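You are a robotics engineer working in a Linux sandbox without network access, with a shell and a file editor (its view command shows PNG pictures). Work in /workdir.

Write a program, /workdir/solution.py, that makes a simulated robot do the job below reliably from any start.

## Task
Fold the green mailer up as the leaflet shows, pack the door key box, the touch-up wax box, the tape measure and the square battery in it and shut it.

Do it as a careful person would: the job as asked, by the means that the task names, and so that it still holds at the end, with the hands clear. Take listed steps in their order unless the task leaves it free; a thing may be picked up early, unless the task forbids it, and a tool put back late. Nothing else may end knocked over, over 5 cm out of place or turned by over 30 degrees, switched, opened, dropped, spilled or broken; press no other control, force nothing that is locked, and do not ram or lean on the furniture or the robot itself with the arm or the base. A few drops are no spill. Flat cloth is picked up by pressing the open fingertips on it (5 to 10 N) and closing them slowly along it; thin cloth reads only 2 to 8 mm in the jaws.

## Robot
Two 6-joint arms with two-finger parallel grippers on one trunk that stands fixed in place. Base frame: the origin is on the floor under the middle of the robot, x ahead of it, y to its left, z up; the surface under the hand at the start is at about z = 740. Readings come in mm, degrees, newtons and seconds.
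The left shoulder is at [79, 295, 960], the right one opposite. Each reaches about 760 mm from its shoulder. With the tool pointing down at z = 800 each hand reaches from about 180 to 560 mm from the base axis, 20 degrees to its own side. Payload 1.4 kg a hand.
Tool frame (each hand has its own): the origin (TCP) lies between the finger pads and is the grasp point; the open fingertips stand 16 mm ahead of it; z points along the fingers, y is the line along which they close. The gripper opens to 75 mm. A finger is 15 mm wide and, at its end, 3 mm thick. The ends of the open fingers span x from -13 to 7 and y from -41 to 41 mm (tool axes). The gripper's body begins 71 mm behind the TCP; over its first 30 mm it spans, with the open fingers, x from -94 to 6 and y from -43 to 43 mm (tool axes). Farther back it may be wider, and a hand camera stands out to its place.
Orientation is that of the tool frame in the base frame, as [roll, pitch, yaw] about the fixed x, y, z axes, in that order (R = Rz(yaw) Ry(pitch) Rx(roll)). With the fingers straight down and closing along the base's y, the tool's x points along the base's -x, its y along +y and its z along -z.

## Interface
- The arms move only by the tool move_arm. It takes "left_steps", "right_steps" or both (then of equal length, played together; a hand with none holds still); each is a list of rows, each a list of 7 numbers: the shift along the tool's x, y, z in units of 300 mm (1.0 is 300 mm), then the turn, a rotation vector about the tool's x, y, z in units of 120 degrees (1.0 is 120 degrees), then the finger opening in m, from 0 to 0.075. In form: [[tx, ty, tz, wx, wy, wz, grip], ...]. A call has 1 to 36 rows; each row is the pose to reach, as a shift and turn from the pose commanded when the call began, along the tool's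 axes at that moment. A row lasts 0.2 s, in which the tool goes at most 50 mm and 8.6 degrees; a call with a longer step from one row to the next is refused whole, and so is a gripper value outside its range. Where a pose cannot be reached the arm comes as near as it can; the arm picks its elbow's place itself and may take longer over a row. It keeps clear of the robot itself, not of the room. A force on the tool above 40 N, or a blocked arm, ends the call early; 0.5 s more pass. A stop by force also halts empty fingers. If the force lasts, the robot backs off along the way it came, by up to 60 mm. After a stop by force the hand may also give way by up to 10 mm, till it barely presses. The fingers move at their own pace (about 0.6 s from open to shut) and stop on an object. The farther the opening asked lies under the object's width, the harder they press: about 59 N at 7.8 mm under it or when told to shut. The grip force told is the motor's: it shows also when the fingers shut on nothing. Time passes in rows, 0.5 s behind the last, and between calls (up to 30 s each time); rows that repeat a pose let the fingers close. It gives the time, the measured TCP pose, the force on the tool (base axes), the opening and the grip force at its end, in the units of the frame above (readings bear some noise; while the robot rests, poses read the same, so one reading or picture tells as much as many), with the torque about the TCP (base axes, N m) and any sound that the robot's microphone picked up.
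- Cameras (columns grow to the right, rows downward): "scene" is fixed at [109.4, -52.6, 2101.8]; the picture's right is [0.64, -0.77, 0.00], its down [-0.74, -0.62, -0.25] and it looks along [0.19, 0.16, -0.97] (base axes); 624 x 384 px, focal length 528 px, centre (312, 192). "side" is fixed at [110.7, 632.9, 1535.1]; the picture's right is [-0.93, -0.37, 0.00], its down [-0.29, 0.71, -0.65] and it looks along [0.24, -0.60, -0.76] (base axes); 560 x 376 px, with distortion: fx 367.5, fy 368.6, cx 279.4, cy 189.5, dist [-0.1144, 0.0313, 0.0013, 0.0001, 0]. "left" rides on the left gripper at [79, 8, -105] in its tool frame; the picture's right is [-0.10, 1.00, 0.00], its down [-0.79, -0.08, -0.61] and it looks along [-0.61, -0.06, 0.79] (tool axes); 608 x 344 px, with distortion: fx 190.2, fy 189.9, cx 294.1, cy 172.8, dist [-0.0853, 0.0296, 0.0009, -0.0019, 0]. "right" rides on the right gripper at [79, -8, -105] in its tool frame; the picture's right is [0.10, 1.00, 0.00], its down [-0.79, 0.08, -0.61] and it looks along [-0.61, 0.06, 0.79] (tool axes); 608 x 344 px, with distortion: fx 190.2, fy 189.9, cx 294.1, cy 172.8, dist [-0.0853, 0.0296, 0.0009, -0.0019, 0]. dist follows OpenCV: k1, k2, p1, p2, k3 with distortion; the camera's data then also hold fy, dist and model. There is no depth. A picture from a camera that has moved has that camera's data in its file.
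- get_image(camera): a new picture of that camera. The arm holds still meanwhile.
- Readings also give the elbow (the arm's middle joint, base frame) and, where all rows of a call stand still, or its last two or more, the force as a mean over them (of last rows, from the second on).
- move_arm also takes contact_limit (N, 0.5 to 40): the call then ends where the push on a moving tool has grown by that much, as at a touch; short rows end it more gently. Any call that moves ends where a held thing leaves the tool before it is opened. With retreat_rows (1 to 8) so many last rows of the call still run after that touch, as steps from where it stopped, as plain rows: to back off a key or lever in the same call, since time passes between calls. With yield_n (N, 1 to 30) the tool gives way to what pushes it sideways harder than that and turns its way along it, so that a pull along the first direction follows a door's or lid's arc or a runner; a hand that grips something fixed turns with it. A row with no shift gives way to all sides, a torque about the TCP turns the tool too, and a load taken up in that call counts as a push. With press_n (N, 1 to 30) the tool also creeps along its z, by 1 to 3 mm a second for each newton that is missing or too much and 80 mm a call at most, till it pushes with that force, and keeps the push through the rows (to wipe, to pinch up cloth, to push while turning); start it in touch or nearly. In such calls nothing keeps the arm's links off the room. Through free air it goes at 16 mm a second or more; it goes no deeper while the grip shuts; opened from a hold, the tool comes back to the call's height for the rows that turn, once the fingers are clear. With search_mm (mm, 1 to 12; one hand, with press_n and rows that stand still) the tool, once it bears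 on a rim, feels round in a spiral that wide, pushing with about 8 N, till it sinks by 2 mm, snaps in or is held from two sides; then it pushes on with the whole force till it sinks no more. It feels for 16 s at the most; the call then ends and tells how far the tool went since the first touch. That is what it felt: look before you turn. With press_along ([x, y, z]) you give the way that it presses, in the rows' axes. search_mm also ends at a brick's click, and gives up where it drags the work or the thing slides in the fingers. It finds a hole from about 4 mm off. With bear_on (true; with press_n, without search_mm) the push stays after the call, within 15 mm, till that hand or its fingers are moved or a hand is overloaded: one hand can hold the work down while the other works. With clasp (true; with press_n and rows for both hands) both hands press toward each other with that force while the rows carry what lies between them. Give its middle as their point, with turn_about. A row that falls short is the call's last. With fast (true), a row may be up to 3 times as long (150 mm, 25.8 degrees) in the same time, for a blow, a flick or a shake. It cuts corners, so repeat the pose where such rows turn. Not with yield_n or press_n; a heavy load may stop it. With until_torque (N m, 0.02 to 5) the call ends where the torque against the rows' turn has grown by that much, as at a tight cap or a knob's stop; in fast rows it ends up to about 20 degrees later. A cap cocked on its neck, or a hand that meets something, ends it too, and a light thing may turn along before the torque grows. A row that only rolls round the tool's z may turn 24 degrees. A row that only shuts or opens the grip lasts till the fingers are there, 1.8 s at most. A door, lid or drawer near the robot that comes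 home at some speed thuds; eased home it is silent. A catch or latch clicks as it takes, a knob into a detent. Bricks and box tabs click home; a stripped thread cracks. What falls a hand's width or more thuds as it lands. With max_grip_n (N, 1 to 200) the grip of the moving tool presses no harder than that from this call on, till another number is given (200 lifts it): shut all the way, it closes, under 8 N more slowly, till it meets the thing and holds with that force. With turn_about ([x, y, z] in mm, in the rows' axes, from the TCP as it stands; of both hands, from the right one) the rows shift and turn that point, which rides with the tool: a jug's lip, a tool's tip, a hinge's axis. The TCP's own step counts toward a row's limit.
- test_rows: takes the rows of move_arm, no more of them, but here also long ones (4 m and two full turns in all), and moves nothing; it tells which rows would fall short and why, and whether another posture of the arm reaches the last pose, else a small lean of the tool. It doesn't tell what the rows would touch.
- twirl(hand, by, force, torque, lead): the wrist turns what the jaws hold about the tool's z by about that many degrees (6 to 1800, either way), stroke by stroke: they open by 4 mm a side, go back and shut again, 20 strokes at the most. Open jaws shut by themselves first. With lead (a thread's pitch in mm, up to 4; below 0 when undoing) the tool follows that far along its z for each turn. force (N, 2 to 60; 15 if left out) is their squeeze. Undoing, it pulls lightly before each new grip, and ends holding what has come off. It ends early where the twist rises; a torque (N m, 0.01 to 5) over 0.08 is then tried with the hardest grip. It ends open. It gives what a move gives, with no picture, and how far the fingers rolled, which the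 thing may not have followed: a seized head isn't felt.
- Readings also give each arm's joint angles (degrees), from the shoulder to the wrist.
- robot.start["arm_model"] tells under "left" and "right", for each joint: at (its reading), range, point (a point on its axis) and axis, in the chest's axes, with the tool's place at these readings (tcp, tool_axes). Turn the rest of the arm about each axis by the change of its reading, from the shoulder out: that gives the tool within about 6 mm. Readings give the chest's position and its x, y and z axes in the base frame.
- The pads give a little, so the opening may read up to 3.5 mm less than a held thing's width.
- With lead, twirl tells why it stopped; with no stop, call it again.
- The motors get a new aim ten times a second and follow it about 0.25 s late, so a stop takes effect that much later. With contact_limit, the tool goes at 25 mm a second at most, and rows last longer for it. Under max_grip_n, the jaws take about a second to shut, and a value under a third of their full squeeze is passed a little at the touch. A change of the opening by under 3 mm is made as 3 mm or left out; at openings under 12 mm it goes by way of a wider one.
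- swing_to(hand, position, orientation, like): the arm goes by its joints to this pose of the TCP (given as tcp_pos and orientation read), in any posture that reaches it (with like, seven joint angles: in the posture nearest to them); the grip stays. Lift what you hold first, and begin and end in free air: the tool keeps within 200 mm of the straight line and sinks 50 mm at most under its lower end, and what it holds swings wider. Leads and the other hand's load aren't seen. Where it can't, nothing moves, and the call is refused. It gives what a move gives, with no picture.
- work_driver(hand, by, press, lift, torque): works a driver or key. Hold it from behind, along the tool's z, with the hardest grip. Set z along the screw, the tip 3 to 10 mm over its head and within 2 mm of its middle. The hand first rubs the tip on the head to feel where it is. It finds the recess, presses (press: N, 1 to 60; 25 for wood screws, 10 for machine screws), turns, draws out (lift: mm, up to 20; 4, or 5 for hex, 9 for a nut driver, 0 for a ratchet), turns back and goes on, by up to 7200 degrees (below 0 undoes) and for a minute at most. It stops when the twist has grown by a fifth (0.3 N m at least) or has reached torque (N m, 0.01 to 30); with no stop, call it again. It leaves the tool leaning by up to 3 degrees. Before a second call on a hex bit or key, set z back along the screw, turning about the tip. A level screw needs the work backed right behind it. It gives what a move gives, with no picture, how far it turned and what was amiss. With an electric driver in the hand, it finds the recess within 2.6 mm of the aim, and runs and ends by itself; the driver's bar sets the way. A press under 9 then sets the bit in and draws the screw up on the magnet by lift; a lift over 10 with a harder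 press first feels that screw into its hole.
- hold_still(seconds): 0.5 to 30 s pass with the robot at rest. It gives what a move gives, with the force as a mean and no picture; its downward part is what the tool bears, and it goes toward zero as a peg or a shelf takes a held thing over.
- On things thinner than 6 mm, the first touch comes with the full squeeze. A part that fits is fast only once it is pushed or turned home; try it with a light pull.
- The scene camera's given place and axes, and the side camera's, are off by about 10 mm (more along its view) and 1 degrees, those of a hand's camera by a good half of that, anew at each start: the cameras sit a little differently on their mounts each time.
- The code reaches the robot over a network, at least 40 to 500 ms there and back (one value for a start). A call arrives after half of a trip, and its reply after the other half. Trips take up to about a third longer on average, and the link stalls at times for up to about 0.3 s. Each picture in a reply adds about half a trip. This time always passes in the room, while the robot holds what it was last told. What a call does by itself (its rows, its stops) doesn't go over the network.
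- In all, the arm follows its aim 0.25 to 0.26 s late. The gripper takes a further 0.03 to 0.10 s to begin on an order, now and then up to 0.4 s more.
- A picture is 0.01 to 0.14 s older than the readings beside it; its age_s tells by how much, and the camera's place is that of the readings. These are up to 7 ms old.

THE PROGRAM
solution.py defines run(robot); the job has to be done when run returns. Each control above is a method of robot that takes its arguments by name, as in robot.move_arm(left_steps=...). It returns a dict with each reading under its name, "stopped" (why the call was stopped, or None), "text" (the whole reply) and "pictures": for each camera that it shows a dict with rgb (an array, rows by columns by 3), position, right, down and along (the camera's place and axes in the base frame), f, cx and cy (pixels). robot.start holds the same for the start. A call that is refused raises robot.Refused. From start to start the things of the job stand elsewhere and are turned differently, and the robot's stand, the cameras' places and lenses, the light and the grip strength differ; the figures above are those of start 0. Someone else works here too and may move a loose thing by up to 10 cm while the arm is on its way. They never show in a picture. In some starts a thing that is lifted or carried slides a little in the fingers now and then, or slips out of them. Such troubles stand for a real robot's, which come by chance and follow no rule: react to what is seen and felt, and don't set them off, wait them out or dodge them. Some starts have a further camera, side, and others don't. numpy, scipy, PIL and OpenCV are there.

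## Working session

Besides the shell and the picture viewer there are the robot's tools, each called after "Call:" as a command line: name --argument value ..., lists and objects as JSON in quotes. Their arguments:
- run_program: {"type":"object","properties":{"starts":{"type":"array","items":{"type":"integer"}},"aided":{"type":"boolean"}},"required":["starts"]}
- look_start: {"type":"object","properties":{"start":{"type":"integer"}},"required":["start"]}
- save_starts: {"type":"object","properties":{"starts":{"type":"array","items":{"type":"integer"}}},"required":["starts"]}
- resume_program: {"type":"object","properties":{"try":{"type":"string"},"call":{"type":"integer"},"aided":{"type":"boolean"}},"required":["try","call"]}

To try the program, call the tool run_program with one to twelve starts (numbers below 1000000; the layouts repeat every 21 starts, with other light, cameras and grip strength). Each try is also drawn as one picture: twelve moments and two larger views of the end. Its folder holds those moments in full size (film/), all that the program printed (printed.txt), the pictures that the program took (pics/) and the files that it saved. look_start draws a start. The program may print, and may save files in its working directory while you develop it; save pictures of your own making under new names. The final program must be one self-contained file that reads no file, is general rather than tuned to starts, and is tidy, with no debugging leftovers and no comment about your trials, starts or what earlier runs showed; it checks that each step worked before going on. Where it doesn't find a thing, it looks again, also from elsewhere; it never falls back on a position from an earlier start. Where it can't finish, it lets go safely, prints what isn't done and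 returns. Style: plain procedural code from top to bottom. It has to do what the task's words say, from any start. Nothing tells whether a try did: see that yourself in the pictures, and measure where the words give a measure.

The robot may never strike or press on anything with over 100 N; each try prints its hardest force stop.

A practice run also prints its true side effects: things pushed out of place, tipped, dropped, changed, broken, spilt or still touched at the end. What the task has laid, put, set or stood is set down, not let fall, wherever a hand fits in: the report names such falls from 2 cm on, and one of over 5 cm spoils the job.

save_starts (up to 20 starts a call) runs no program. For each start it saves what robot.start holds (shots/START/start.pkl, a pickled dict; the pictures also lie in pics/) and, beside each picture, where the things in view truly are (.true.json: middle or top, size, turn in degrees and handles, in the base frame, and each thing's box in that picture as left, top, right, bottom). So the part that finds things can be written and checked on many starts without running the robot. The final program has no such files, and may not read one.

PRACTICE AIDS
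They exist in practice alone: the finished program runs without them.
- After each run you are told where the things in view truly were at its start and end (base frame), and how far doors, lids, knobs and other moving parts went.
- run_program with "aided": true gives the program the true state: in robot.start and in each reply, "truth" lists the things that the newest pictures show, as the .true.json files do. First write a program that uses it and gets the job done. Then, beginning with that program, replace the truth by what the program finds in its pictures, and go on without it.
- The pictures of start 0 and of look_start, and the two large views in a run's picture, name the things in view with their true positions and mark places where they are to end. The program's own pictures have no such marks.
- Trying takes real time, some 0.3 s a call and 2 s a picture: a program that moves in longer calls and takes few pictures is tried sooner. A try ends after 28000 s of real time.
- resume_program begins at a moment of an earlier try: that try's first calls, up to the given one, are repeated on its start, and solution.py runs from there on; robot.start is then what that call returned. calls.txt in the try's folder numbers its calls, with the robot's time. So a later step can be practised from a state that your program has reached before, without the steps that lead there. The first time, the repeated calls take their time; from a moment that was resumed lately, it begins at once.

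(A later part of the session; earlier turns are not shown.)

```bash
cd /workdir
cat dev/placed.py; python3 dev/placed.py 054; cat dev/lg.sh; for s in 17 32 41 44; do echo == $s; grep -n "shut_lid\|press_tuck\|GLANCE" runs/054_start$s/log.txt | cut -c1-200; done
```

```text
exec(open('/workdir/dev/off.py').read())
R={n:[] for n in SIZE}
for run in sorted(sum((glob.glob('/workdir/runs/%s*'%p) for p in sys.argv[1:]),[])):
    try: ck=pickle.load(open(run+'/ckpt.pkl','rb'))
    except Exception: continue
    if 'folding the tuck flap' not in ck: continue
    tr=ck['folding the tuck flap'][4]; B=on_table(tr['green mailer'][:3]); s=''
    for n in SIZE:
        P=apply(inv(B),corners_of(n,tr[n][:3])); c=P.mean(0); a=(tr[n][2]-tr['green mailer'][2]+45)%90-45
        R[n].append([P[:,0].min(),P[:,0].max(),P[:,1].min(),P[:,1].max(),a]); s+=' | %.0f..%.0f v%.0f a%.0f'%(P[:,0].min(),P[:,0].max(),c[1],a)
    t=ck.get('shutting the lid',ck['folding the tuck flap'])[4]
    print(run[14:],s,'| W %.0f %.0f'%(t.get('left wing',0),t.get('right wing',0)))
for n in R: print(n,np.mean(R[n],0),np.std(R[n],0))
054_start17  | -72..-32 v2 a0 | -21..7 v9 a0 | 25..69 v23 a0 | 22..70 v-18 a1 | W 89 96
054_start19  | -66..-24 v4 a-1 | -18..12 v5 a-2 | 26..70 v20 a-1 | 22..70 v-21 a0 | W 97 92
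054_start29  | -69..-28 v4 a-1 | -19..9 v4 a0 | 27..72 v19 a1 | 22..70 v-23 a1 | W 95 88
054_start32  | -70..-27 v8 a-3 | -19..10 v5 a-1 | 24..69 v23 a-1 | 22..71 v-18 a-1 | W 94 97
054_start41  | -72..-30 v3 a-1 | -21..9 v4 a-1 | 24..68 v23 a1 | 20..68 v-20 a0 | W 96 89
054_start44  | -72..-30 v4 a-1 | -21..7 v5 a0 | 25..69 v19 a0 | 21..69 v-19 a0 | W 90 90
door key box [-70.1 -28.8 -28.8  37.   -1.2] [2.2 2.5 1.5 2.1 0.9]
touch-up wax box [-19.9   9.  -29.8  40.5  -0.7] [1.1 1.8 1.7 1.6 0.7]
tape measure [25.2 69.7 -1.  43.5  0. ] [1.1 1.2 1.9 1.9 0.8]
square battery [ 21.5  69.7 -32.9  -6.5   0.2] [0.8 0.9 1.7 1.8 0.7]
#!/bin/bash
# lg.sh run [from-regex] [to-regex]: compact log
sed -n "/${2:-.}/,/${3:-^END}/p" /workdir/runs/$1*/log.txt | grep -v "stand_back\|find_things:\|calibrate:" | sed -E 's/ (Fr|Ba|[RL](FE|BE|O|T|I))=(8[89]|9[012])( |$)/ /g; s/ (Fr|Ba|[RL](FE|BE|O|T|I))=(8[89]|9[012])( |$)/ /g; s/^  //' | cut -c1-${W:-190}
== 17
441:  500 t1128 press_tuck:6 r(156,36,224) w60 F(-1,8,2) box(396,1,-91) Tu=52 RFE=90 RBE=90 RW=96 LW=89 RO=90 RT=94 LT=94 RI=86
442:  501 t1131 press_tuck:7 r(7,65,222) w60 F(5,-10,-4) box(396,1,-91) Ba=89 Tu=52 RBE=90 RW=96 LW=89 RO=90 RT=94 LT=94 RI=86
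443:GLANCE 504 (399,1,-90) err [3.2 0.2 0.9] Li=-2/-1 Tu=52/52
444:  505 t1135 press_tuck:10 r(7,63,196) w60 F(-4,9,3) box(396,1,-91) Ba=89 Tu=52 RBE=90 RW=96 LW=89 RO=90 RT=94 LT=94 RI=86
445:  506 t1137 press_tuck:12 r(8,59,182) w60 F(-4,8,4) box(396,1,-91) Ba=90 Li=3 Tu=62 RBE=90 RW=96 LW=89 RO=90 RT=94 LT=94 RI=86
446:  507 t1139 press_tuck:12 r(10,50,169) w57 F(1,-4,4) box(396,1,-91) Ba=90 Li=6 Tu=80 RBE=90 RW=96 LW=89 RO=90 RT=94 LT=94 RI=86
447:  508 t1140 press_tuck:12 r(11,45,162) w51 F(0,0,8) box(396,1,-91) Ba=90 Li=8 Tu=93 RBE=90 RW=96 LW=89 RO=90 RT=94 LT=94 RI=86
448:GLANCE 511 (399,0,-89) err [ 2.7 -0.1  1.1] Li=8/8 Tu=93/94
449:  512 t1144 shut_lid:5 r(11,41,156) w39 F(3,-9,5) box(396,1,-91) Ba=90 Li=8 Tu=108 RBE=90 RW=96 LW=89 RO=90 RT=94 LT=94 RI=86
450:  513 t1146 shut_lid:5 r(9,38,149) w34 F(1,1,8) box(397,1,-91) Ba=90 Li=4 Tu=122 RBE=90 RW=96 LW=89 RO=90 RT=94 LT=94 RI=86
451:  514 t1148 shut_lid:5 r(8,34,144) w28 F(-3,7,4) box(397,1,-91) Ba=90 Li=4 Tu=130 RBE=90 RW=96 LW=89 RO=90 RT=94 LT=94 RI=86
452:  515 t1150 shut_lid:5 r(8,14,137) w28/2 F(-2,5,5) box(397,1,-91) Fr=90 Ba=91 Li=15 Tu=130 RW=96 LW=89 RO=90 RT=94 LT=94 RI=86
453:  516 t1151 shut_lid:5 r(7,-4,124) w28/3 F(-2,3,5) box(397,1,-91) Fr=90 Ba=91 Li=31 Tu=132 RW=96 LW=89 RO=90 RT=94 LT=94 RI=86
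454:  517 t1153 shut_lid:5 r(7,-17,103) w28/4 F(-3,3,2) box(397,1,-91) Fr=90 Ba=91 Li=48 Tu=136 RFE=90 RW=96 LW=89 RO=90 RT=94 RI=86
455:  518 t1155 shut_lid:5 r(7,-27,82) w28/3 F(2,-1,7) box(397,1,-91) Fr=90 Ba=91 Li=66 Tu=134 RFE=90 RW=96 LW=89 RO=90 RT=94 RI=86
456:  519 t1156 shut_lid:5 r(7,-31,68) w28/3 F(1,0,6) box(398,1,-91) Fr=90 Ba=91 Li=77 Tu=133 RFE=90 RW=96 LW=89 RO=90 RT=94 RI=86
457:  520 t1159 shut_lid:7 r(6,-31,73) w42/2 F(2,-3,2) box(399,2,-91) Fr=90 Ba=91 Li=73 Tu=107 RFE=90 RW=96 LW=89 RO=90 RT=94 RI=86
458:  521 t1161 shut_lid:7 r(7,-41,75) w56 F(2,-3,2) box(390,0,-93) Fr=89 Ba=91 Li=73 Tu=102 RFE=90 RW=96 LW=89 RO=90 RT=94 RI=86
459:  522 t1162 shut_lid:7 r(10,-51,67) w66 F(3,-5,3) box(389,-1,-93) Fr=89 Ba=91 Li=85 Tu=94 RFE=90 RW=96 LW=89 RO=90 RT=94 RI=86
460:  523 t1164 shut_lid:7 r(11,-53,59) w66 F(-1,0,14) box(389,-1,-93) Fr=89 Ba=91 Li=91 Tu=88 RFE=90 RBE=90 RW=96 RO=90 RT=94 RI=86
461:  524 t1168 shut_lid:8 r(11,-53,59) w66 F(1,-2,13) box(389,-1,-93) Fr=89 Ba=91 Li=92 Tu=88 RFE=90 RBE=90 RW=96 RO=90 RT=94 RI=86
462:  525 t1172 shut_lid:9 r(5,-53,118) w66 F(0,0,-4) box(389,-1,-93) Fr=89 Li=91 Tu=88 RFE=90 RW=96 LW=89 RO=90 RT=94 LT=94 RI=86
== 32
528:  593 t1475 press_tuck:6 r(155,33,222) w60 F(1,6,2) box(399,0,-89) Tu=53 RFE=90 RBE=90 RW=97 LW=94 RO=90 RT=91 LT=93 RI=88
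529:  594 t1478 press_tuck:7 r(2,64,222) w60 F(5,-8,-5) box(399,0,-89) Ba=89 Tu=53 RBE=90 RW=97 LW=94 RO=90 RT=91 LT=93 RI=88
530:GLANCE 597 (405,0,-88) err [ 5.2 -0.4  0.7] Li=-2/-1 Tu=54/53
531:  598 t1483 press_tuck:10 r(6,62,197) w60 F(-4,8,2) box(399,0,-89) Ba=89 Tu=53 RBE=90 RW=97 LW=94 RO=90 RT=91 LT=93 RI=88
532:  599 t1485 press_tuck:12 r(5,59,183) w60 F(-4,8,3) box(399,0,-89) Ba=90 Tu=65 RBE=90 RW=96 LW=94 RO=90 RT=91 LT=93 RI=88
533:  600 t1487 press_tuck:12 r(8,52,173) w57 F(-1,-1,6) box(399,0,-89) Ba=90 Li=5 Tu=77 RBE=90 RW=96 LW=94 RO=90 RT=91 LT=93 RI=88
534:  601 t1488 press_tuck:12 r(7,47,163) w53 F(0,-2,7) box(399,0,-89) Ba=90 Li=6 Tu=96 RBE=90 RW=96 LW=94 RO=90 RT=91 LT=93 RI=88
535:GLANCE 604 (402,-1,-89) err [ 2.7 -1.4  0. ] Li=6/6 Tu=97/96
536:  605 t1493 shut_lid:5 r(7,45,157) w38 F(-1,-1,8) box(399,0,-89) Ba=90 Li=6 Tu=111 RBE=90 RW=96 LW=94 RO=90 RT=91 LT=93 RI=88
537:  606 t1495 shut_lid:5 r(7,37,142) w33 F(0,1,6) box(399,0,-89) Ba=90 Li=4 Tu=129 RBE=90 RW=96 LW=94 RO=90 RT=91 LT=93 RI=88
538:  607 t1496 shut_lid:5 r(5,37,142) w26 F(-4,7,4) box(400,0,-89) Ba=90 Li=4 Tu=136 RBE=90 RW=96 LW=94 RO=90 RT=91 LT=93 RI=88
539:  608 t1498 shut_lid:5 r(5,18,137) w27/3 F(-1,6,4) box(399,0,-89) Fr=89 Ba=91 Li=14 Tu=135 RBE=90 RW=96 LW=94 RT=91 LT=93 RI=88
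540:  609 t1500 shut_lid:5 r(4,4,128) w26/2 F(-2,5,5) box(399,0,-89) Fr=89 Ba=91 Li=26 Tu=136 RW=96 LW=94 RO=90 RT=91 LT=93 RI=88
541:  610 t1502 shut_lid:5 r(5,-13,107) w27/3 F(-2,4,4) box(399,0,-89) Fr=89 Ba=91 Li=45 Tu=139 RFE=90 RW=96 LW=94 RO=90 RT=91 RI=88
542:  611 t1504 shut_lid:5 r(6,-27,83) w27/4 F(1,-1,6) box(400,0,-89) Fr=89 Ba=91 Li=66 Tu=135 RFE=90 RW=96 LW=94 RO=90 RT=91 RI=88
543:  612 t1506 shut_lid:5 r(6,-31,66) w27/3 F(0,0,6) box(400,0,-89) Fr=89 Ba=91 Li=79 Tu=134 RFE=90 RW=96 LW=94 RO=90 RT=91 RI=88
544:  613 t1508 shut_lid:7 r(6,-31,73) w42/3 F(2,-2,3) box(400,0,-89) Fr=89 Ba=91 Li=74 Tu=108 RFE=90 RW=96 LW=94 RO=90 RT=91 RI=88
545:  614 t1510 shut_lid:7 r(7,-44,74) w56 F(1,-3,2) box(389,-1,-91) Fr=89 Ba=91 Li=75 Tu=101 RFE=90 RW=96 LW=94 RO=90 RT=91 RI=88
546:  615 t1512 shut_lid:7 r(8,-48,72) w66 F(2,-3,6) box(388,-1,-91) Fr=89 Ba=91 Li=79 Tu=99 RFE=90 RW=96 LW=94 RO=90 RT=91 RI=88
547:  616 t1514 shut_lid:7 r(8,-47,69) w66 F(1,-1,20) box(388,-1,-91) Fr=89 Ba=90 Li=82 Tu=96 RFE=90 RW=97 LW=94 RO=90 RT=91 RI=88
548:  617 t1518 shut_lid:8 r(9,-46,69) w66 F(2,-2,16) box(388,-1,-91) Fr=89 Ba=89 Li=83 Tu=95 RFE=90 RW=98 LW=94 RO=90 RT=91 RI=88
549:  618 t1522 shut_lid:9 r(5,-53,117) w66 F(1,0,-4) box(388,-1,-91) Fr=89 Li=78 Tu=99 RFE=90 RW=97 LW=94 RO=90 RT=91 LT=93 RI=88
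== 41
448:  515 t1048 press_tuck:6 r(153,34,225) w60 F(0,7,2) box(401,0,-90) Tu=53 RBE=90 RW=89 LW=96 RO=90 LO=90 RT=93 LT=94 RI=86
449:  516 t1050 press_tuck:7 r(3,61,223) w60 F(5,-8,-3) box(401,0,-90) Ba=89 Tu=53 RBE=90 RW=89 LW=96 RO=90 RT=93 LT=94 RI=86
450:GLANCE 519 (399,1,-89) err [-1.6  0.2  0.8] Li=-2/-1 Tu=53/53
451:  520 t1053 press_tuck:10 r(4,63,198) w60 F(-5,7,2) box(401,0,-90) Ba=89 Tu=54 RBE=90 RW=89 LW=96 RO=90 RT=93 LT=94 RI=86
452:  521 t1055 press_tuck:12 r(5,56,184) w60 F(-3,4,2) box(401,0,-90) Ba=90 Tu=67 RBE=90 RW=89 LW=96 RO=90 RT=93 LT=94 RI=86
453:  522 t1056 press_tuck:12 r(9,50,170) w57 F(-1,0,5) box(401,0,-90) Ba=90 Li=5 Tu=82 RBE=90 RW=89 LW=96 RO=90 RT=93 LT=94 RI=86
454:  523 t1058 press_tuck:12 r(9,45,161) w51 F(0,-2,7) box(401,0,-90) Ba=90 Li=6 Tu=97 RBE=90 RW=89 LW=96 RO=90 RT=93 LT=94 RI=86
455:GLANCE 526 (398,0,-89) err [-2.6 -0.6  0.6] Li=6/6 Tu=98/97
456:  527 t1061 shut_lid:5 r(8,42,155) w38 F(1,-3,6) box(401,0,-90) Ba=90 Li=6 Tu=109 RBE=90 RW=89 LW=96 RO=90 RT=93 LT=94 RI=86
457:  528 t1062 shut_lid:5 r(9,39,145) w34 F(-1,1,5) box(401,0,-90) Ba=90 Li=4 Tu=123 RBE=90 RW=89 LW=96 RO=90 RT=93 LT=94 RI=86
458:  529 t1064 shut_lid:5 r(6,37,142) w26 F(-3,7,3) box(401,0,-90) Ba=90 Li=5 Tu=134 RBE=90 RW=89 LW=96 RO=90 RT=93 LT=94 RI=86
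459:  530 t1066 shut_lid:5 r(5,18,137) w27/3 F(-1,7,4) box(401,0,-90) Fr=89 Ba=91 Li=16 Tu=132 RW=89 LW=96 RO=90 RT=93 LT=94 RI=86
460:  531 t1067 shut_lid:5 r(5,-3,125) w27/4 F(-3,4,4) box(401,0,-90) Fr=89 Ba=91 Li=32 Tu=129 RW=89 LW=96 RO=90 RT=93 LT=94 RI=86
461:  532 t1069 shut_lid:5 r(5,-19,102) w27/4 F(-3,3,2) box(401,0,-90) Fr=89 Ba=91 Li=52 Tu=130 RW=89 LW=96 RO=90 RT=93 LT=94 RI=86
462:  533 t1070 shut_lid:5 r(6,-29,84) w27/4 F(1,-1,7) box(401,0,-90) Fr=89 Ba=91 Li=66 Tu=128 RW=89 LW=96 RO=90 RT=93 LT=94 RI=86
463:  534 t1071 shut_lid:5 r(6,-33,67) w27/4 F(0,0,6) box(401,0,-90) Fr=89 Ba=91 Li=78 Tu=125 RW=89 LW=96 RO=90 RT=93 LT=94 RI=86
464:  535 t1073 shut_lid:7 r(6,-32,74) w42 F(2,-3,3) box(402,0,-90) Fr=89 Ba=91 Li=72 Tu=102 RW=89 LW=96 RO=90 RT=93 LT=94 RI=86
465:  536 t1075 shut_lid:7 r(8,-44,74) w56 F(3,-4,4) box(398,0,-90) Fr=89 Ba=91 Li=76 Tu=100 RW=89 LW=96 RO=90 RT=93 LT=94 RI=86
466:  537 t1077 shut_lid:7 r(9,-49,73) w66 F(2,-4,6) box(397,-1,-90) Fr=89 Ba=91 Li=79 Tu=99 RW=89 LW=96 RO=90 RT=93 LT=94 RI=86
467:  538 t1078 shut_lid:7 r(8,-50,71) w66 F(2,-1,18) box(397,-1,-90) Fr=89 Ba=91 Li=80 Tu=98 RW=89 LW=96 RO=90 RT=93 LT=94 RI=86
468:  539 t1082 shut_lid:8 r(10,-49,71) w66 F(3,-4,17) box(397,-1,-90) Fr=89 Ba=90 Li=80 Tu=98 RW=89 LW=97 RO=90 RT=93 LT=94 RI=86
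469:  540 t1086 shut_lid:9 r(7,-52,119) w66 F(0,0,-3) box(397,-1,-90) Fr=89 Ba=90 Li=80 Tu=98 RW=89 LW=96 RO=90 RT=93 LT=94 RI=86
== 44
439:  500 t1002 press_tuck:6 r(156,34,224) w60 F(-1,7,2) box(392,-1,-90) Tu=51 RFE=90 RBE=90 RW=90 LW=90 RO=90 RT=94 LT=94 RI=85
440:  501 t1004 press_tuck:7 r(6,64,222) w60 F(5,-8,-4) box(392,-1,-90) Ba=89 Tu=51 RBE=90 RW=90 LW=90 RO=90 RT=94 LT=94 RI=85
441:GLANCE 504 (394,-1,-90) err [1.4 0.2 0.2] Li=-1/-1 Tu=43/51
442:  505 t1007 press_tuck:10 r(7,64,202) w60 F(-5,7,2) box(392,-1,-90) Ba=89 Tu=51 RBE=90 RW=90 LW=90 RO=90 RT=94 LT=94 RI=85
443:  506 t1009 press_tuck:12 r(8,54,182) w60 F(-2,8,3) box(392,-1,-90) Ba=90 Li=4 Tu=67 RBE=90 RW=90 LW=90 RO=90 RT=94 LT=94 RI=85
444:  507 t1010 press_tuck:12 r(11,53,172) w57 F(-1,-2,5) box(392,-1,-90) Ba=90 Li=4 Tu=84 RBE=90 RW=90 LW=90 RO=90 RT=94 LT=94 RI=85
445:  508 t1012 press_tuck:12 r(10,46,163) w51 F(0,-1,7) box(392,-1,-90) Ba=90 Li=6 Tu=99 RBE=90 RW=90 LW=90 RO=90 RT=94 LT=94 RI=85
446:GLANCE 511 (396,-1,-89) err [3.2 0.6 1.2] Li=6/6 Tu=95/99
447:  512 t1015 shut_lid:5 r(11,40,156) w38 F(4,-8,3) box(392,0,-90) Ba=90 Li=6 Tu=113 RBE=90 RW=90 LW=90 RO=90 RT=94 LT=94 RI=85
448:  513 t1016 shut_lid:5 r(10,34,144) w33 F(1,2,6) box(392,0,-90) Ba=90 Tu=127 RBE=90 RW=90 LW=90 RO=90 RT=94 LT=94 RI=85
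449:  514 t1016 shut_lid:5 r(9,34,141) w26 F(-2,7,3) box(392,0,-90) Ba=90 Li=4 Tu=137 RBE=90 RW=90 LW=90 RO=90 RT=94 LT=94 RI=85
450:  515 t1018 shut_lid:5 r(9,16,136) w27/3 F(-1,6,4) box(392,0,-90) Fr=90 Ba=91 Li=14 Tu=136 RBE=90 RW=90 LW=90 RT=94 LT=94 RI=85
451:  516 t1020 shut_lid:5 r(8,2,128) w27/3 F(-1,4,5) box(392,0,-90) Fr=90 Ba=91 Li=25 Tu=136 RW=90 LW=90 RO=90 RT=94 LT=94 RI=85
452:  517 t1021 shut_lid:5 r(8,-15,106) w27/3 F(-2,2,3) box(392,0,-90) Fr=90 Ba=91 Li=45 Tu=139 RFE=90 RW=90 LW=90 RO=90 RT=94 RI=85
453:  518 t1023 shut_lid:5 r(8,-27,85) w27/3 F(0,-1,7) box(392,0,-90) Fr=90 Ba=91 Li=64 Tu=136 RFE=90 RW=90 LW=90 RO=90 RT=94 RI=85
454:  519 t1024 shut_lid:5 r(8,-31,68) w27/3 F(0,-1,6) box(394,0,-90) Fr=90 Ba=91 Li=78 Tu=135 RFE=90 RW=90 LW=90 RO=90 RT=94 RI=85
455:  520 t1026 shut_lid:7 r(7,-33,74) w42/3 F(2,-3,4) box(395,1,-90) Fr=90 Ba=91 Li=72 Tu=106 RFE=90 RW=90 LW=90 RO=90 RT=94 RI=85
456:  521 t1028 shut_lid:7 r(8,-43,74) w56 F(3,-3,3) box(388,0,-90) Fr=89 Ba=91 Li=74 Tu=101 RFE=90 RW=90 LW=90 RO=90 RT=94 RI=85
457:  522 t1029 shut_lid:7 r(9,-50,67) w66 F(2,-3,2) box(386,-1,-90) Fr=89 Ba=91 Li=85 Tu=94 RFE=90 RW=90 LW=90 RO=90 RT=94 RI=85
458:  523 t1031 shut_lid:7 r(11,-51,60) w66 F(1,-1,12) box(386,-1,-90) Fr=89 Ba=91 Li=91 Tu=88 RFE=90 RW=90 LW=90 RO=90 RT=94 RI=85
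459:  524 t1034 shut_lid:8 r(10,-52,60) w66 F(0,1,13) box(386,-1,-90) Fr=89 Ba=91 Li=91 Tu=88 RFE=90 RW=90 LW=90 RO=90 RT=94 RI=85
460:  525 t1038 shut_lid:9 r(6,-52,119) w66 F(0,0,-3) box(386,-1,-90) Fr=89 Li=91 Tu=88 RFE=90 RW=90 LW=90 RO=90 RT=94 LT=94 RI=85
```

```bash
cd /workdir; W=170 dev/lg.sh 054_start5 "ATTEMPT closing the left" | head -70; echo; W=170 dev/lg.sh 054_start32 "ATTEMPT closing the right" "ATTEMPT closing the left" | grep -v "right_back_wall\|get_under\|crease_wall" | head -90
```

```text
ATTEMPT closing the left side wall call 338 t679
339 t683 release_front:3 l(-44,-52,39) w3 F(-1,-3,-2) box(398,8,-89)^3/0 LFE=98 RI=86
340 t684 release_front:4 l(-46,-55,36) w44 F(-2,-5,2) box(398,7,-89) LFE=98 
341 t686 release_front:5 l(-134,-77,118) w44 F(3,4,0) box(398,7,-89) LFE=98 
343 t691 find_command:4 l(-219,-4,211) w75 F(1,-1,-4) box(398,7,-89) LFE=98 RT=93
344 t693 find_command:4 l(-220,7,229) w75 F(-2,1,2) box(398,7,-89) RT=93 RI=86
SURVEY 347 (397,8,-89) err [-0.2  1.   0.2] RFE=90/90 LFE=96 LBE=95/88 RO=90/90 RT=90/93 RI=90/86 cpu 1.1
348 t698 take_front:4 r(136,-85,116) w54 F(0,6,-1) box(398,7,-89) RO=90 RT=93 RI=86
349 t699 take_front:5 r(43,-61,83) w54 F(3,-4,1) box(398,7,-89) LFE=98 RT=93 RI=86
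351 t701 take_front:7 r(46,-58,38) w54 F(0,1,3) box(398,7,-89) LFE=98 RT=93 RI=86
352 t702 take_front:8 r(45,-53,38) w3 F(2,-4,2) box(399,8,-88) LFE=98 RT=93 RI=86
353 t704 slide_mailer:5 r(51,-57,38) w3 F(-2,4,-2) box(395,2,-89) LFE=98 RT=93 RI=86
354 t707 take_front:12 r(46,-55,36) w3 F(-1,3,11) box(395,1,-89) LFE=98 RT=93 RI=86
SURVEY 357 (393,1,-90) err [-1.3  0.2 -0.7] Fr=88/90 Ba=90/88 RFE=90/90 LFE=96/98 RBE=90/90 LBE=95 RO=90/90 RT=90/93 RI=90/86 cpu 0.6
358 t710 roll:3 l(-201,-10,110) w0 F(1,0,2) box(395,1,-89) RBE=90 RT=93 RI=86
359 t713 get_under_flap:4 l(-239,-30,28) w0 F(0,0,3) r(44,-56,67) w3 F(1,0,-4) box(393,1,-89)^31/1 RBE=90 RT=93 RI=86
360 t715 get_under_flap:5 l(-196,-31,6) w0 F(0,-1,2) box(391,0,-89)^30/1 RBE=90 RT=93 RI=86
361 t719 get_under_flap:6 l(-166,-14,43) w0 F(-4,4,-4) r(52,-58,35) w3 F(1,0,16) box(392,-6,-91) LFE=98 LO=22 RT=93 LT=10 RI=86 LI=9
363 t730 crease_wall_top:4 l(-64,-8,60) w0 F(-2,-3,14) box(392,-6,-91) LFE=98 RT=93 LT=87 RI=86
364 t734 crease_wall_top:5 l(-148,-6,63) w0 F(3,-5,4) box(392,-6,-91) LFE=98 LO=51 RT=93 LT=49 RI=86
365 t735 roll_side_wall:2 l(-159,-2,62) w0 F(1,-4,2) box(392,-6,-91) LBE=88 LO=51 RT=93 LT=49 RI=86
366 t737 roll_side_wall:6 l(-112,-12,82) w40 F(-1,6,-4) box(392,-6,-91) LFE=98 LO=56 RT=93 LT=49 RI=86
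367 t739 roll_side_wall:6 l(-86,-12,77) w67/7 F(-5,1,7) box(392,-6,-91) LFE=98 LO=70 RT=93 LT=42 RI=86
368 t741 roll_side_wall:6 l(-75,-7,44) w70/3 F(-5,1,4) box(393,-6,-91) LFE=98 LO=51 RT=93 LT=83 RI=86 LI=7
370 t744 roll_side_wall:6 l(-71,-4,34) w62/3 F(-1,6,-5) box(393,-6,-91) LFE=98 LO=47 RT=93 LT=98 RI=86 LI=9
372 t747 roll_side_wall:6 l(-72,-4,28) w55/10 F(0,1,0) box(392,-6,-91) LFE=98 LO=54 RT=93 LT=30 RI=86 
373 t748 roll_side_wall:6 l(-68,-5,27) w51 F(-2,-3,1) box(392,-5,-91) LFE=98 LBE=129 LO=65 RT=93 RI=86 LI=119
374 t750 roll_side_wall:6 l(-64,-3,31) w51 F(-8,-3,3) box(393,-6,-91)^4/2 LFE=98 LBE=146 LO=70 RT=93 RI=86 LI=119
375 t751 roll_side_wall:6 l(-62,-1,36) w51 F(-10,-5,5) box(394,-6,-92)^7/4 LFE=98 LBE=147 LO=71 RT=93 LT=-3 RI=86 LI=119
376 t752 roll_side_wall:6 l(-60,0,38) w51 F(-13,-6,8) box(394,-7,-92)^8/5 LFE=98 LBE=149 LO=74 RT=93 LT=-3 RI=86 LI=118
377 t753 seat_side_wall:5 l(-66,0,35) w51 F(8,5,-7) box(394,-5,-91)^6/3 LFE=98 LBE=142 LO=73 RT=93 LT=-3 RI=86 LI=118
378 t755 seat_side_wall:6 l(-67,0,35) w51 F(5,0,-8) box(394,-4,-91)^6/4 LFE=98 LBE=142 LO=72 RT=93 LT=-3 RI=86 LI=118
379 t757 seat_side_wall:8 l(-64,-1,42) w53 F(-12,-6,11) box(396,-2,-92)^12/8 LFE=98 LBE=148 LO=77 RT=93 RI=87 LI=113
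380 t758 seat_side_wall:8 l(-72,-1,34) w55 F(-12,-4,8) box(396,-2,-92)^10/7 LFE=98 LBE=150 LO=79 RT=93 LT=9 RI=87 LI=105
381 t760 seat_side_wall:9 l(-80,-2,24) w55 F(7,5,-8) box(394,-1,-90)^5/3 LFE=98 LO=71 LT=15 RI=87 LI=102
382 t762 seat_side_wall:5 l(-84,-5,40) w55 F(5,6,-8) box(392,8,-90)^10/6 LFE=98 LO=60 LT=5 RI=87 LI=101
383 t763 seat_side_wall:6 l(-84,-5,41) w55 F(7,6,-9) box(392,8,-90)^10/6 LFE=98 LO=60 LT=5 RI=87 LI=101
384 t767 seat_side_wall:8 l(-90,-13,23) w55 F(-6,-3,3) box(390,10,-89)^5/3 LFE=98 LBE=115 LO=73 LT=16 RI=87 LI=102
385 t768 seat_side_wall:8 l(-84,-12,21) w55 F(-9,-3,6) box(390,9,-89)^4/3 LFE=98 LBE=130 LO=83 LT=13 RI=87 LI=103
386 t771 seat_side_wall:9 l(-82,-6,33) w55 F(6,7,-10) box(391,8,-90)^9/5 LFE=98 LO=76 LT=9 RI=87 LI=102
387 t773 seat_side_wall:5 l(-85,-7,41) w55 F(6,7,-8) box(391,9,-90)^11/6 LFE=98 LO=59 LT=4 RI=87 LI=101
388 t774 seat_side_wall:6 l(-85,-7,42) w55 F(4,2,-10) box(391,10,-90)^11/6 LFE=98 LO=59 LT=4 RI=87 LI=101
389 t779 seat_side_wall:8 l(-90,-16,22) w55 F(-6,-1,6) box(389,11,-89)^5/3 LFE=98 LBE=132 LO=73 LT=15 RI=87 LI=103
390 t781 seat_side_wall:8 l(-84,-16,22) w55 F(-13,-3,10) box(389,10,-89)^5/3 LFE=98 LBE=139 LO=82 LT=11 RI=87 LI=104
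391 t784 seat_side_wall:9 l(-82,-8,34) w55 F(6,6,-10) box(391,8,-90)^10/5 LFE=98 LO=75 LT=9 RI=87 LI=101
392 t786 seat_side_wall:5 l(-87,-10,41) w55 F(5,5,-6) box(390,9,-90)^11/6 LFE=98 LO=54 LT=6 RI=87 LI=101
393 t787 seat_side_wall:6 l(-86,-11,41) w55 F(2,1,-8) box(390,9,-90)^11/6 LFE=98 LO=54 LT=5 RI=87 LI=101
394 t792 seat_side_wall:8 l(-90,-18,20) w55 F(-10,-1,8) box(387,10,-88)^4/2 LFE=98 LBE=140 LO=71 LT=15 RI=87 LI=102
395 t794 seat_side_wall:8 l(-85,-18,21) w55 F(-12,-2,12) box(388,9,-89)^4/2 LFE=98 LBE=146 LO=80 LT=11 RI=87 LI=103
396 t797 seat_side_wall:9 l(-83,-11,31) w55 F(7,5,-11) box(390,7,-90)^9/5 LFE=98 LO=75 LT=10 RI=87 LI=99
397 t798 seat_side_wall:5 l(-86,-13,42) w55 F(6,5,-8) box(389,10,-89)^12/7 LFE=98 LO=62 LT=5 RI=87 LI=99
398 t800 seat_side_wall:6 l(-87,-12,42) w55 F(3,0,-9) box(389,11,-89)^12/7 LFE=98 LO=61 LT=5 RI=87 LI=99
399 t804 seat_side_wall:8 l(-94,-23,19) w55 F(-6,1,3) box(385,11,-88)^4/2 LFE=98 LBE=124 LO=70 LT=18 RI=87 LI=100
400 t806 seat_side_wall:8 l(-88,-21,19) w55 F(-11,-3,7) box(386,10,-88)^3/2 LFE=98 LBE=137 LO=80 LT=13 RI=87 LI=102
401 t809 seat_side_wall:9 l(-83,-12,36) w55 F(6,6,-10) box(388,8,-90)^11/6 LFE=98 LO=73 LT=10 RI=87 LI=99
402 t811 seat_side_wall:5 l(-89,-14,42) w55 F(4,4,-5) box(388,9,-89)^12/7 LFE=98 LO=52 LT=7 RI=87 LI=99
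403 t813 seat_side_wall:6 l(-88,-14,42) w55 F(1,0,-6) box(388,9,-89)^12/7 LFE=98 LO=52 LT=6 RI=87 LI=99
404 t818 seat_side_wall:8 l(-92,-24,16) w55 F(-9,-2,10) box(384,9,-88) LFE=98 LBE=141 LO=70 LT=16 LI=102
405 t820 seat_side_wall:8 l(-87,-23,16) w55 F(-14,-2,13) box(385,9,-88) LFE=98 LBE=147 LO=79 LT=10 LI=104
406 t823 seat_side_wall:9 l(-83,-15,29) w55 F(8,6,-10) box(387,5,-90)^8/5 LFE=98 LO=75 LT=11 LI=98
407 t825 seat_side_wall:5 l(-86,-16,38) w55 F(6,6,-9) box(387,9,-89)^11/6 LFE=98 LO=66 LT=7 LI=97
408 t826 seat_side_wall:6 l(-86,-15,38) w55 F(3,3,-10) box(388,10,-89)^11/6 LFE=98 LO=66 LT=7 LI=97
409 t831 seat_side_wall:8 l(-94,-28,13) w55 F(-6,2,7) box(382,9,-87) LFE=98 LBE=129 LO=69 LT=16 LI=102
410 t833 seat_side_wall:8 l(-88,-26,14) w55 F(-14,-3,12) box(383,8,-88) LFE=98 LBE=140 LO=79 LT=11 LI=104
411 t837 seat_side_wall:9 l(-83,-16,32) w55 F(7,5,-10) box(386,6,-90)^9/5 LFE=98 LO=73 LT=11 LI=97
412 t838 seat_side_wall:10 l(-82,-16,34) w55 F(3,3,-11) box(387,6,-90)^10/5 LFE=98 LO=73 LT=11 LI=97
413 t839 seat_side_wall:11 l(-99,-17,91) w55 F(6,7,-6) box(391,31,-86)^37/22 LFE=98 LO=48 LT=3 LI=97
415 t844 find_command:4 l(-228,-7,213) w75 F(2,0,-3) box(392,30,-87)^33/20 LFE=98 LT=13 LI=56
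416 t846 find_command:4 l(-228,2,231) w75 F(0,0,3) box(392,30,-87)^33/20 Li=-7 LFE=98 RI=88
420 t855 survey:6 l(-316,-20,185) w75 F(1,0,2) box(394,29,-87)^32/19 Li=-7 LFE=98 RI=88

ATTEMPT closing the right side wall call 207 t529
208 t534 roll:3 r(199,-8,108) w0 F(-1,-1,2) box(396,6,-88) Fr=82 Ba=65 RFE=99 LFE=100 
223 t588 roll_side_wall:2 r(160,-18,58) w0 F(3,4,-3) box(388,12,-89) RFE=99 LFE=100 RO=50 RT=45
224 t591 roll_side_wall:6 r(112,-14,81) w40 F(3,5,-4) box(388,12,-89) RFE=99 LFE=100 RO=59 RT=45
225 t594 roll_side_wall:6 r(84,-14,66) w66 F(3,1,3) box(388,12,-89) RFE=99 LFE=100 RO=72 RT=58 RI=3
226 t595 roll_side_wall:6 r(66,-9,50) w72 F(1,3,-1) box(388,12,-89) RFE=99 LFE=100 RO=81 RT=73 RI=6
227 t597 roll_side_wall:6 r(62,-9,40) w64 F(0,3,-3) box(389,12,-89) RFE=99 LFE=100 RT=84 RI=8
228 t599 roll_side_wall:6 r(61,-5,38) w54 F(1,-2,0) box(389,13,-89) Ba=84 RFE=99 LFE=100 RT=91 RI=15
229 t601 roll_side_wall:6 r(65,-5,31) w43 F(2,-3,3) box(389,13,-88) Ba=85 RFE=97 LFE=100 RT=95 RI=34
230 t603 roll_side_wall:6 r(69,-4,29) w28 F(4,-5,4) box(389,13,-88) Ba=86 RFE=93 LFE=100 RT=98 RI=50
231 t604 roll_side_wall:6 r(72,-4,29) w20/10 F(4,-5,3) box(389,13,-88) LFE=100 RT=98 RI=62
232 t606 roll_side_wall:6 r(72,-5,29) w19 F(7,-5,5) box(389,13,-88) Ba=86 LFE=100 RT=98 RI=63
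233 t608 seat_side_wall:5 r(75,-3,32) w19/6 F(-7,6,-4) box(389,13,-88) LFE=100 RT=97 RI=64
234 t610 seat_side_wall:6 r(76,-3,32) w18 F(-5,6,-5) box(389,13,-88) LFE=100 RT=94 RI=67
235 t612 seat_side_wall:8 r(73,-7,32) w19 F(11,-3,7) box(389,12,-88) Ba=85 RFE=95 LFE=100 RBE=94 RI=74
236 t614 seat_side_wall:8 r(72,-4,35) w23 F(13,-4,10) box(391,13,-87) Ba=85 RFE=95 LFE=100 RBE=94 RI=74
238 t618 seat_side_wall:9 r(77,-1,36) w20 F(-5,3,-2) box(391,13,-87) LFE=100 RT=77 
239 t620 seat_side_wall:5 r(78,-6,49) w17/2 F(-5,5,-3) box(391,13,-87) LFE=100 RT=71 RI=82
240 t622 seat_side_wall:6 r(79,-6,48) w12 F(-6,6,0) box(391,13,-88) LFE=100 RT=77 RI=93
241 t626 seat_side_wall:8 r(75,-10,46) w12 F(6,-2,16) box(390,13,-88) RFE=94 LFE=100 RBE=93 RT=74 RI=97
242 t628 seat_side_wall:8 r(75,-10,45) w14 F(8,-4,17) box(390,13,-88) RFE=94 LFE=100 RBE=93 RT=74 RI=97
243 t630 seat_side_wall:9 r(77,-12,34) w24 F(0,0,1) box(390,13,-88) LFE=100 RT=75 RI=95 STOP stopped in row 2 (right hand): the force on the tool passed its limit at 40 N
PRINT Trouble with closing the right side wall: stopped in row 2 (right hand): the force on the tool passed its limit at 40 N (the readings are from after the stop); the 
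244 t632 let_go:12 l(-50,-58,37) w19 F(-1,-2,1) box(391,13,-88) Fr=84 LFE=100 RT=76 RI=95
245 t636 let_go:13 l(-98,-60,148) w19 F(0,0,-3) box(390,13,-88) Fr=84 Ba=85 RT=76 RI=95
246 t637 let_go:12 r(76,-12,34) w40 F(1,0,1) box(390,7,-87) Fr=83 Ba=85 RT=74 RI=78
247 t641 let_go:13 r(55,-44,149) w39 F(1,1,-2) box(382,10,-89) Fr=83 RFE=87 LFE=99 RT=57 RI=55
249 t647 find_command:4 l(-226,-3,213) w75 F(1,0,-3) box(382,10,-89) LFE=99 RO=52 RT=57 RI=55
250 t649 find_command:4 l(-225,4,231) w75 F(-1,0,2) box(382,10,-89) RFE=87 RO=52 RT=57 RI=55
251 t652 find_command:4 r(229,-21,220) w75 F(-1,0,-3) box(382,10,-89) RFE=87 RO=52 RT=57 RI=55
252 t654 find_command:4 r(230,-8,236) w75 F(1,1,2) box(382,10,-89) LFE=99 RO=52 RT=57 RI=55
SURVEY 255 (381,9,-90) err [-1.8 -0.3 -0.7] Ba=79 Li=5 RFE=101 LFE=97/99 LBE=93/89 RO=115/52 RT=0/57 RI=0/55 cpu 1.6
256 t661 take_front:4 l(-136,-87,118) w54 F(0,5,0) box(382,10,-89) Fr=83 LFE=99 
257 t663 take_front:5 l(-44,-63,82) w54 F(-4,-4,1) box(382,10,-89) Fr=83 Ba=84 RFE=87 LFE=99 RI=55
259 t666 take_front:7 l(-45,-60,39) w54 F(0,0,2) box(382,10,-89) Fr=83 Ba=84 RFE=87 LFE=99 
260 t668 take_front:8 l(-42,-54,40) w3 F(-1,-6,2) box(378,7,-90) Ba=82 RFE=87 LFE=99 
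261 t670 slide_mailer:5 l(-33,-40,42) w3 F(-2,-6,2) box(391,-1,-90) Ba=81 RFE=87 LFE=99 
262 t673 take_front:12 l(-46,-57,38) w3 F(0,2,14) box(391,0,-91) Ba=81 RFE=87 LFE=99 
SURVEY 265 (394,0,-90) err [ 2.5  0.7 -0.2] Fr=88/88 Ba=79/81 RFE=101/87 LFE=97/99 LBE=93/89 RO=115 RT=0 RI=0 cpu 0.5
266 t678 roll:3 r(202,-10,110) w0 F(-1,0,3) box(391,0,-90) Ba=81 RFE=87 LFE=99 RT=57 RI=54
278 t725 roll_side_wall:2 r(161,-16,57) w0 F(2,5,-3) box(388,-2,-92) LFE=99 RO=51 RT=57 RI=54
279 t728 roll_side_wall:6 r(114,-13,82) w40 F(2,5,-3) box(388,-2,-92) LFE=99 RO=51 RT=57 RI=54
280 t730 roll_side_wall:6 r(87,-12,66) w66 F(3,0,3) box(388,-2,-91) LFE=99 RO=75 RT=57 RI=54
281 t732 roll_side_wall:6 r(74,-9,45) w72 F(4,2,2) box(389,-2,-91) LFE=99 RO=81 RT=56 RI=54
282 t734 roll_side_wall:6 r(71,-9,35) w64 F(1,4,0) box(389,-1,-91) LFE=99 RO=77 RT=59 RI=55
284 t737 roll_side_wall:6 r(71,-8,31) w52 F(3,-1,-1) box(389,-1,-91) Ba=85 LFE=99 RBE=94 RO=83 RT=45 RI=80
285 t740 roll_side_wall:6 r(74,-9,25) w40 F(3,-2,2) box(389,-1,-91) Ba=85 LFE=99 RO=86 RT=66 RI=74
286 t742 roll_side_wall:6 r(78,-9,23) w28 F(4,-4,1) box(389,-1,-91) Ba=85 LFE=99 RT=76 RI=80
287 t743 roll_side_wall:6 r(82,-9,22) w18 F(6,-4,2) box(389,-1,-91) Ba=85 LFE=99 RT=81 RI=87
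288 t745 roll_side_wall:6 r(84,-9,22) w13/8 F(5,-3,3) box(389,-1,-91) Ba=85 LFE=99 RT=70 RI=105
289 t747 seat_side_wall:5 r(84,-10,30) w18 F(-6,5,-3) box(389,-1,-91) LFE=99 RT=76 
290 t748 seat_side_wall:6 r(87,-9,30) w12 F(-3,2,-2) box(389,-1,-91) LFE=99 RT=72 RI=102
291 t751 seat_side_wall:8 r(86,-11,28) w10 F(12,-5,6) box(390,-1,-90) LFE=99 RT=79 RI=102
292 t753 seat_side_wall:8 r(86,-10,28) w15 F(14,-5,8) box(391,0,-90) LFE=99 RT=93 RI=87 heard: click, click
293 t756 seat_side_wall:9 r(87,-8,33) w21 F(-4,4,-3) box(390,0,-90) LFE=99 RT=91 
294 t757 seat_side_wall:10 r(86,-10,32) w24 F(3,-3,0) box(390,0,-90) LFE=99 RT=91 
295 t759 seat_side_wall:11 r(106,-16,99) w30 F(-3,4,2) box(390,0,-90) LFE=99 RT=91 
296 t762 press_side_wall:3 r(74,-8,72) w0 F(1,-2,3) box(390,0,-90) LFE=99 RT=91 
297 t766 press_side_wall:4 r(71,-8,55) w0 F(1,2,19) box(390,0,-90) LFE=99 RT=93 RI=87
298 t770 press_side_wall:5 r(172,-17,107) w0 F(-1,0,-4) box(390,0,-90) LFE=99 
300 t776 find_command:4 r(236,-10,214) w75 F(0,-1,-3) box(391,0,-90) LFE=99 RI=87
301 t778 find_command:4 r(236,-2,234) w75 F(1,-1,1) box(391,0,-90) LFE=99 RI=87
SURVEY 303 (393,0,-90) err [ 1.3  0.2 -0.2] Fr=88/89 Ba=87/88 RFE=101/90 LFE=97/99 LBE=93/89 RT=96 RI=91/87 cpu 1.3
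ATTEMPT closing the left side wall call 303 t778
```

```bash
cd /workdir; cat dev/seat.py; python3 dev/seat.py 054 | cut -c1-220; cat dev/chk.py
```

```text
import re,sys,glob
for f in sorted(sum((glob.glob('/workdir/runs/%s*/log.txt'%p) for p in sys.argv[1:]),[])):
    out=[];k=0
    def flush():
        if out: print(f.split('/')[3][:3]+'_'+f.split('/')[3][9:], side, ' '.join(out))
        out.clear()
    for l in open(f):
        m=re.match(r'\s+(\d+) t\d+ (roll_side_wall|seat_side_wall):(\d+) ([lr])\((-?\d+),(-?\d+),(-?\d+)\) w(\d+)(\S*) F\((-?\d+),(-?\d+),(-?\d+)\)(.*)',l)
        if not m:
            if 'SURVEY' in l: flush(); k=0
            continue
        side=m[4]; P=side.upper()
        g=lambda n:(re.search(' %s%s=(-?\\d+)'%(P,n),m[13]) or [0,'0'])[1]
        s='%d,%s w%s T%s I%s%s'%(abs(int(m[5])),m[7],m[8],g('T'),g('I'),'*'*m[13].count('click'))
        if m[2][0]=='r': out[:]=['['+s+']']
        elif m[3] in '68' and k<7: out.append(('| ' if m[3]=='6' else '> ')+s); k+=1
    flush()
054_17 r [73,28 w19 T96 I65] | 79,32 w12 T73 I100 > 79,30 w10 T77 I103 > 79,31 w15 T88 I92**
054_17 l [69,29 w18 T97 I64] | 75,34 w12 T75 I97 > 75,33 w10 T76 I104 > 77,32 w15 T90 I90**
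054_19 r [74,27 w20 T97 I64] | 82,34 w12 T73 I101 > 81,33 w10 T78 I102 > 82,32 w14 T95 I86**
054_19 l [73,30 w20 T99 I61] | 79,33 w15 T82 I85 > 77,34 w16 T77 I90 > 81,34 w15 T80 I100**
054_22 r [74,29 w19 T95 I66] | 79,34 w13 T75 I96 > 79,32 w10 T76 I104 > 80,32 w15 T93 I87**
054_22 l [72,29 w20 T98 I62] | 76,32 w18 T92 I71 > 74,33 w18 T85 I78 > 79,34 w15 T76 I104
054_29 r [73,29 w19 T95 I67] | 79,33 w13 T76 I95 > 78,32 w10 T76 I104 > 78,32 w13 T86 I94**
054_29 l [70,29 w19 T97 I64] | 75,34 w14 T81 I87 > 73,34 w15 T76 I92 > 77,34 w15 T78 I103
054_32 r [72,29 w19 T98 I63] | 76,32 w18 T94 I67 > 73,32 w19 T88 I74 > 72,35 w23 T88 I74 | 79,48 w12 T77 I93 > 75,46 w12 T74 I97 > 75,45 w14 T74 I97
054_32 r [84,22 w13 T70 I105] | 87,30 w12 T72 I102 > 86,28 w10 T79 I102 > 86,28 w15 T93 I87**
054_32 l [70,31 w19 T99 I61] | 74,33 w18 T95 I66 > 74,35 w19 T89 I73 > 74,37 w23 T89 I73 | 79,47 w12 T78 I91 > 79,47 w13 T74 I95 > 78,45 w16 T74 I95 | 81,52 w11 T77 I93
054_32 l [43,58 w12 T45 I63] | 52,59 w0 T47 I61 > 53,58 w0 T47 I61 > 50,57 w0 T45 I63 | 75,64 w0 T57 I61 > 73,61 w0 T45 I74 > 70,61 w0 T43 I76 | 82,64 w0 T58 I60
054_32 l | 87,38 w10 T70 I110 > 88,36 w11 T86 I95** > 88,35 w15 T95 I86
054_41 r [71,31 w18 T98 I63] | 74,36 w16 T96 I65 > 70,35 w17 T90 I71 > 70,35 w22 T90 I72 | 78,50 w11 T75 I96 > 74,47 w11 T72 I99 > 75,46 w11 T80 I100**
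054_41 l [68,29 w19 T96 I65] | 75,35 w12 T74 I99 > 75,33 w10 T77 I103 > 76,32 w15 T90 I91**
054_44 r [75,28 w19 T95 I66] | 80,34 w12 T74 I99 > 80,33 w10 T79 I102 > 81,33 w14 T93 I87**
054_44 l [70,28 w20 T96 I65] | 78,35 w12 T74 I98 > 79,34 w10 T80 I101** > 80,34 w15 T93 I87
054_5 r [75,28 w20 T96 I65] | 81,36 w11 T71 I105 > 81,34 w10 T77 I103 > 82,33 w15 T89 I92**
054_5 l [60,38 w51 T-3 I118] | 67,35 w51 T-3 I118 > 64,42 w53 T0 I113 > 72,34 w55 T9 I105 | 84,41 w55 T5 I101 > 90,23 w55 T16 I102 > 84,21 w55 T13 I103 | 85,42 w55 T4 I101
# offline checker: fake robot that follows the goal poses
import sys, inspect
for f in SRC.split(): exec(open('/workdir/src/%s.py' % f).read())
from scipy.spatial import cKDTree
np.set_printoptions(precision=0, suppress=True, linewidth=200)
_o = {}
for f in 'base cam model vis dbg act clear view'.split(): exec(open('/workdir/dev/%s.py' % f).read(), _o)
short = _o['short']
LEAF = [((646, 148), (546, -260)), ((578, 420), (578, -260))]; SKIP = ()
def leaf_gap(P):
    g = 1e9
    for a, b in LEAF:
        a, b = np.array(a, float), np.array(b, float); t = unit(np.r_[b - a, 0]); n = np.cross(Z, t); up = cos(28) * Z + sin(28) * n; m = np.cross(up, t)
        q = P - np.r_[a, 740]; s, h, d = q @ t, q @ up, q @ (cos(28) * n - sin(28) * Z)
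        e = np.hypot(np.maximum(0, np.maximum(-s, s - np.linalg.norm(b - a))), np.maximum(0, h - 300))
        g = min(g, np.where(e > 0, np.hypot(e, d), -d).min())
    return g
NEAR = 12; ROWS = []; QUIET = False; ITEMS_AT = []
def audit(tag, transit, seq):
    worst = {}
    def low(k, v): worst[k] = min(worst.get(k, 1e9), v)
    F = panel_frames(S['folds']); box = on_table(S['place'])
    for st, moving in seq:
        parts = {h: _o['hand_parts'](h, *st[h]) for h in HANDS}
        allp = {h: np.vstack(list(parts[h].values())) for h in HANDS}
        low('pair', cKDTree(allp['left'][::3]).query(allp['right'][::3])[0].min())
        for h in moving:
            T, w = st[h]; q = joints_for(h, T); H = h[0].upper()
            m = np.r_[np.minimum(q - LOWEST, HIGHEST - q), q[2] - 30]; low(H + ' J%d' % m.argmin(), m.min())
            low(H + ' slab', _o['body_gap'](_o['spheres'](h, T, w)[0])); [low('%s %s~leaf' % (H, k), leaf_gap(P)) for k, P in parts[h].items()]
            if h == 'right':
                c, r = bulk(h, T, w); low('R wall', (c[:, 1] - r).min() + 450)
            for k, P in parts[h].items():
                if k[0] != 'f': low('%s %s~table' % (H, k), P[:, 2].min() - TABLE)
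                out = P[(np.abs(P[:, 1]) > 310) & (P[:, 0] > 290)]
                if len(out): low('%s %s~item' % (H, k), out[:, 2].min() - TABLE - 17)
                if transit:
                    for n in PANELS: low('%s %s~%s' % (H, k, short(n)), _o['panel_gap'](P[::2], box @ F[n], PANELS[n][3]))
    lim = lambda k: 15 if 'wall' in k else 8 if ' J' in k else 20 if k == 'pair' else 15 if 'slab' in k or 'leaf' in k else 6 if 'table' in k or 'item' in k else NEAR
    bad = ['%s %.0f' % kv for kv in worst.items() if kv[1] < lim(kv[0]) and not any(k in kv[0] for k in SKIP)]
    if bad and not QUIET: print('  ', tag, '(%d rows):' % len(seq), ', '.join(bad))
def drive(paths, grips=None, step=25.0, turn=5.0, rest=0, **options):
    rows = in_rows(S['goal'], paths, grips or {}, step, turn); n = len(list(rows.values())[0])
    S['time'] = S.get('time', 0) + 0.2 * (n + rest) + 1.0
    st = [f for f in inspect.stack()[1:5] if f.function not in ('move', 'travel', 'drive')][0]
    seq = [({h: rows[h][i] if h in rows else (S['goal'][h], S['grip'][h]) for h in HANDS}, list(rows)) for i in sorted(set(range(0, n, 2)) | {n - 1})]
    if not QUIET: audit('%s:%d' % (st.function, st.lineno), step >= 40 or st.function in ALWAYS, seq)
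    for h in rows: S['goal'][h], S['grip'][h] = rows[h][-1]
ALWAYS = ()
def width(hand): return 70 if inspect.stack()[1].function == 'lift_front_edge' else 3
def where(hand): return S['goal'][hand]
def expect_in_place(): pass
def survey(*a): pass
class Fake:
    def hold_still(s, **k): pass
S.update(robot=Fake(), goal={h: lookout(h) for h in HANDS}, grip=dict.fromkeys(HANDS, 75), astray=set(), clicks=0, folds=dict.fromkeys(FOLDS, 0.0), holder=None, carrying=None)
def show(tag=''):
    _o['SHOTS'].append((tag, panel_frames(S['folds']), on_table(S['place']), {h: _o['hand_parts'](h, S['goal'][h], S['grip'][h]) for h in HANDS}))
render = _o['render']

def one(tag, h, T, w=0, panels=True):
    print(tag, joints_for(h, T)); audit('     ', panels, [({h: (T, w), other(h): (S['goal'][other(h)], S['grip'][other(h)])}, [h])])
def glance(*a): S['folds']['tuck']=max(S['folds']['tuck'],80); return True

def fingertip(hand): return np.array([0, 0, 30.])
def expect(c, t): pass
def stand_back(*hands):
    away = [hand for hand in hands if not np.allclose(S['goal'][hand], lookout(hand), atol=0.5)]
    if away: drive({hand: by_joints(hand, lookout(hand)) for hand in away}, dict.fromkeys(away, 75), 42, 7.5, rest=1)
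```

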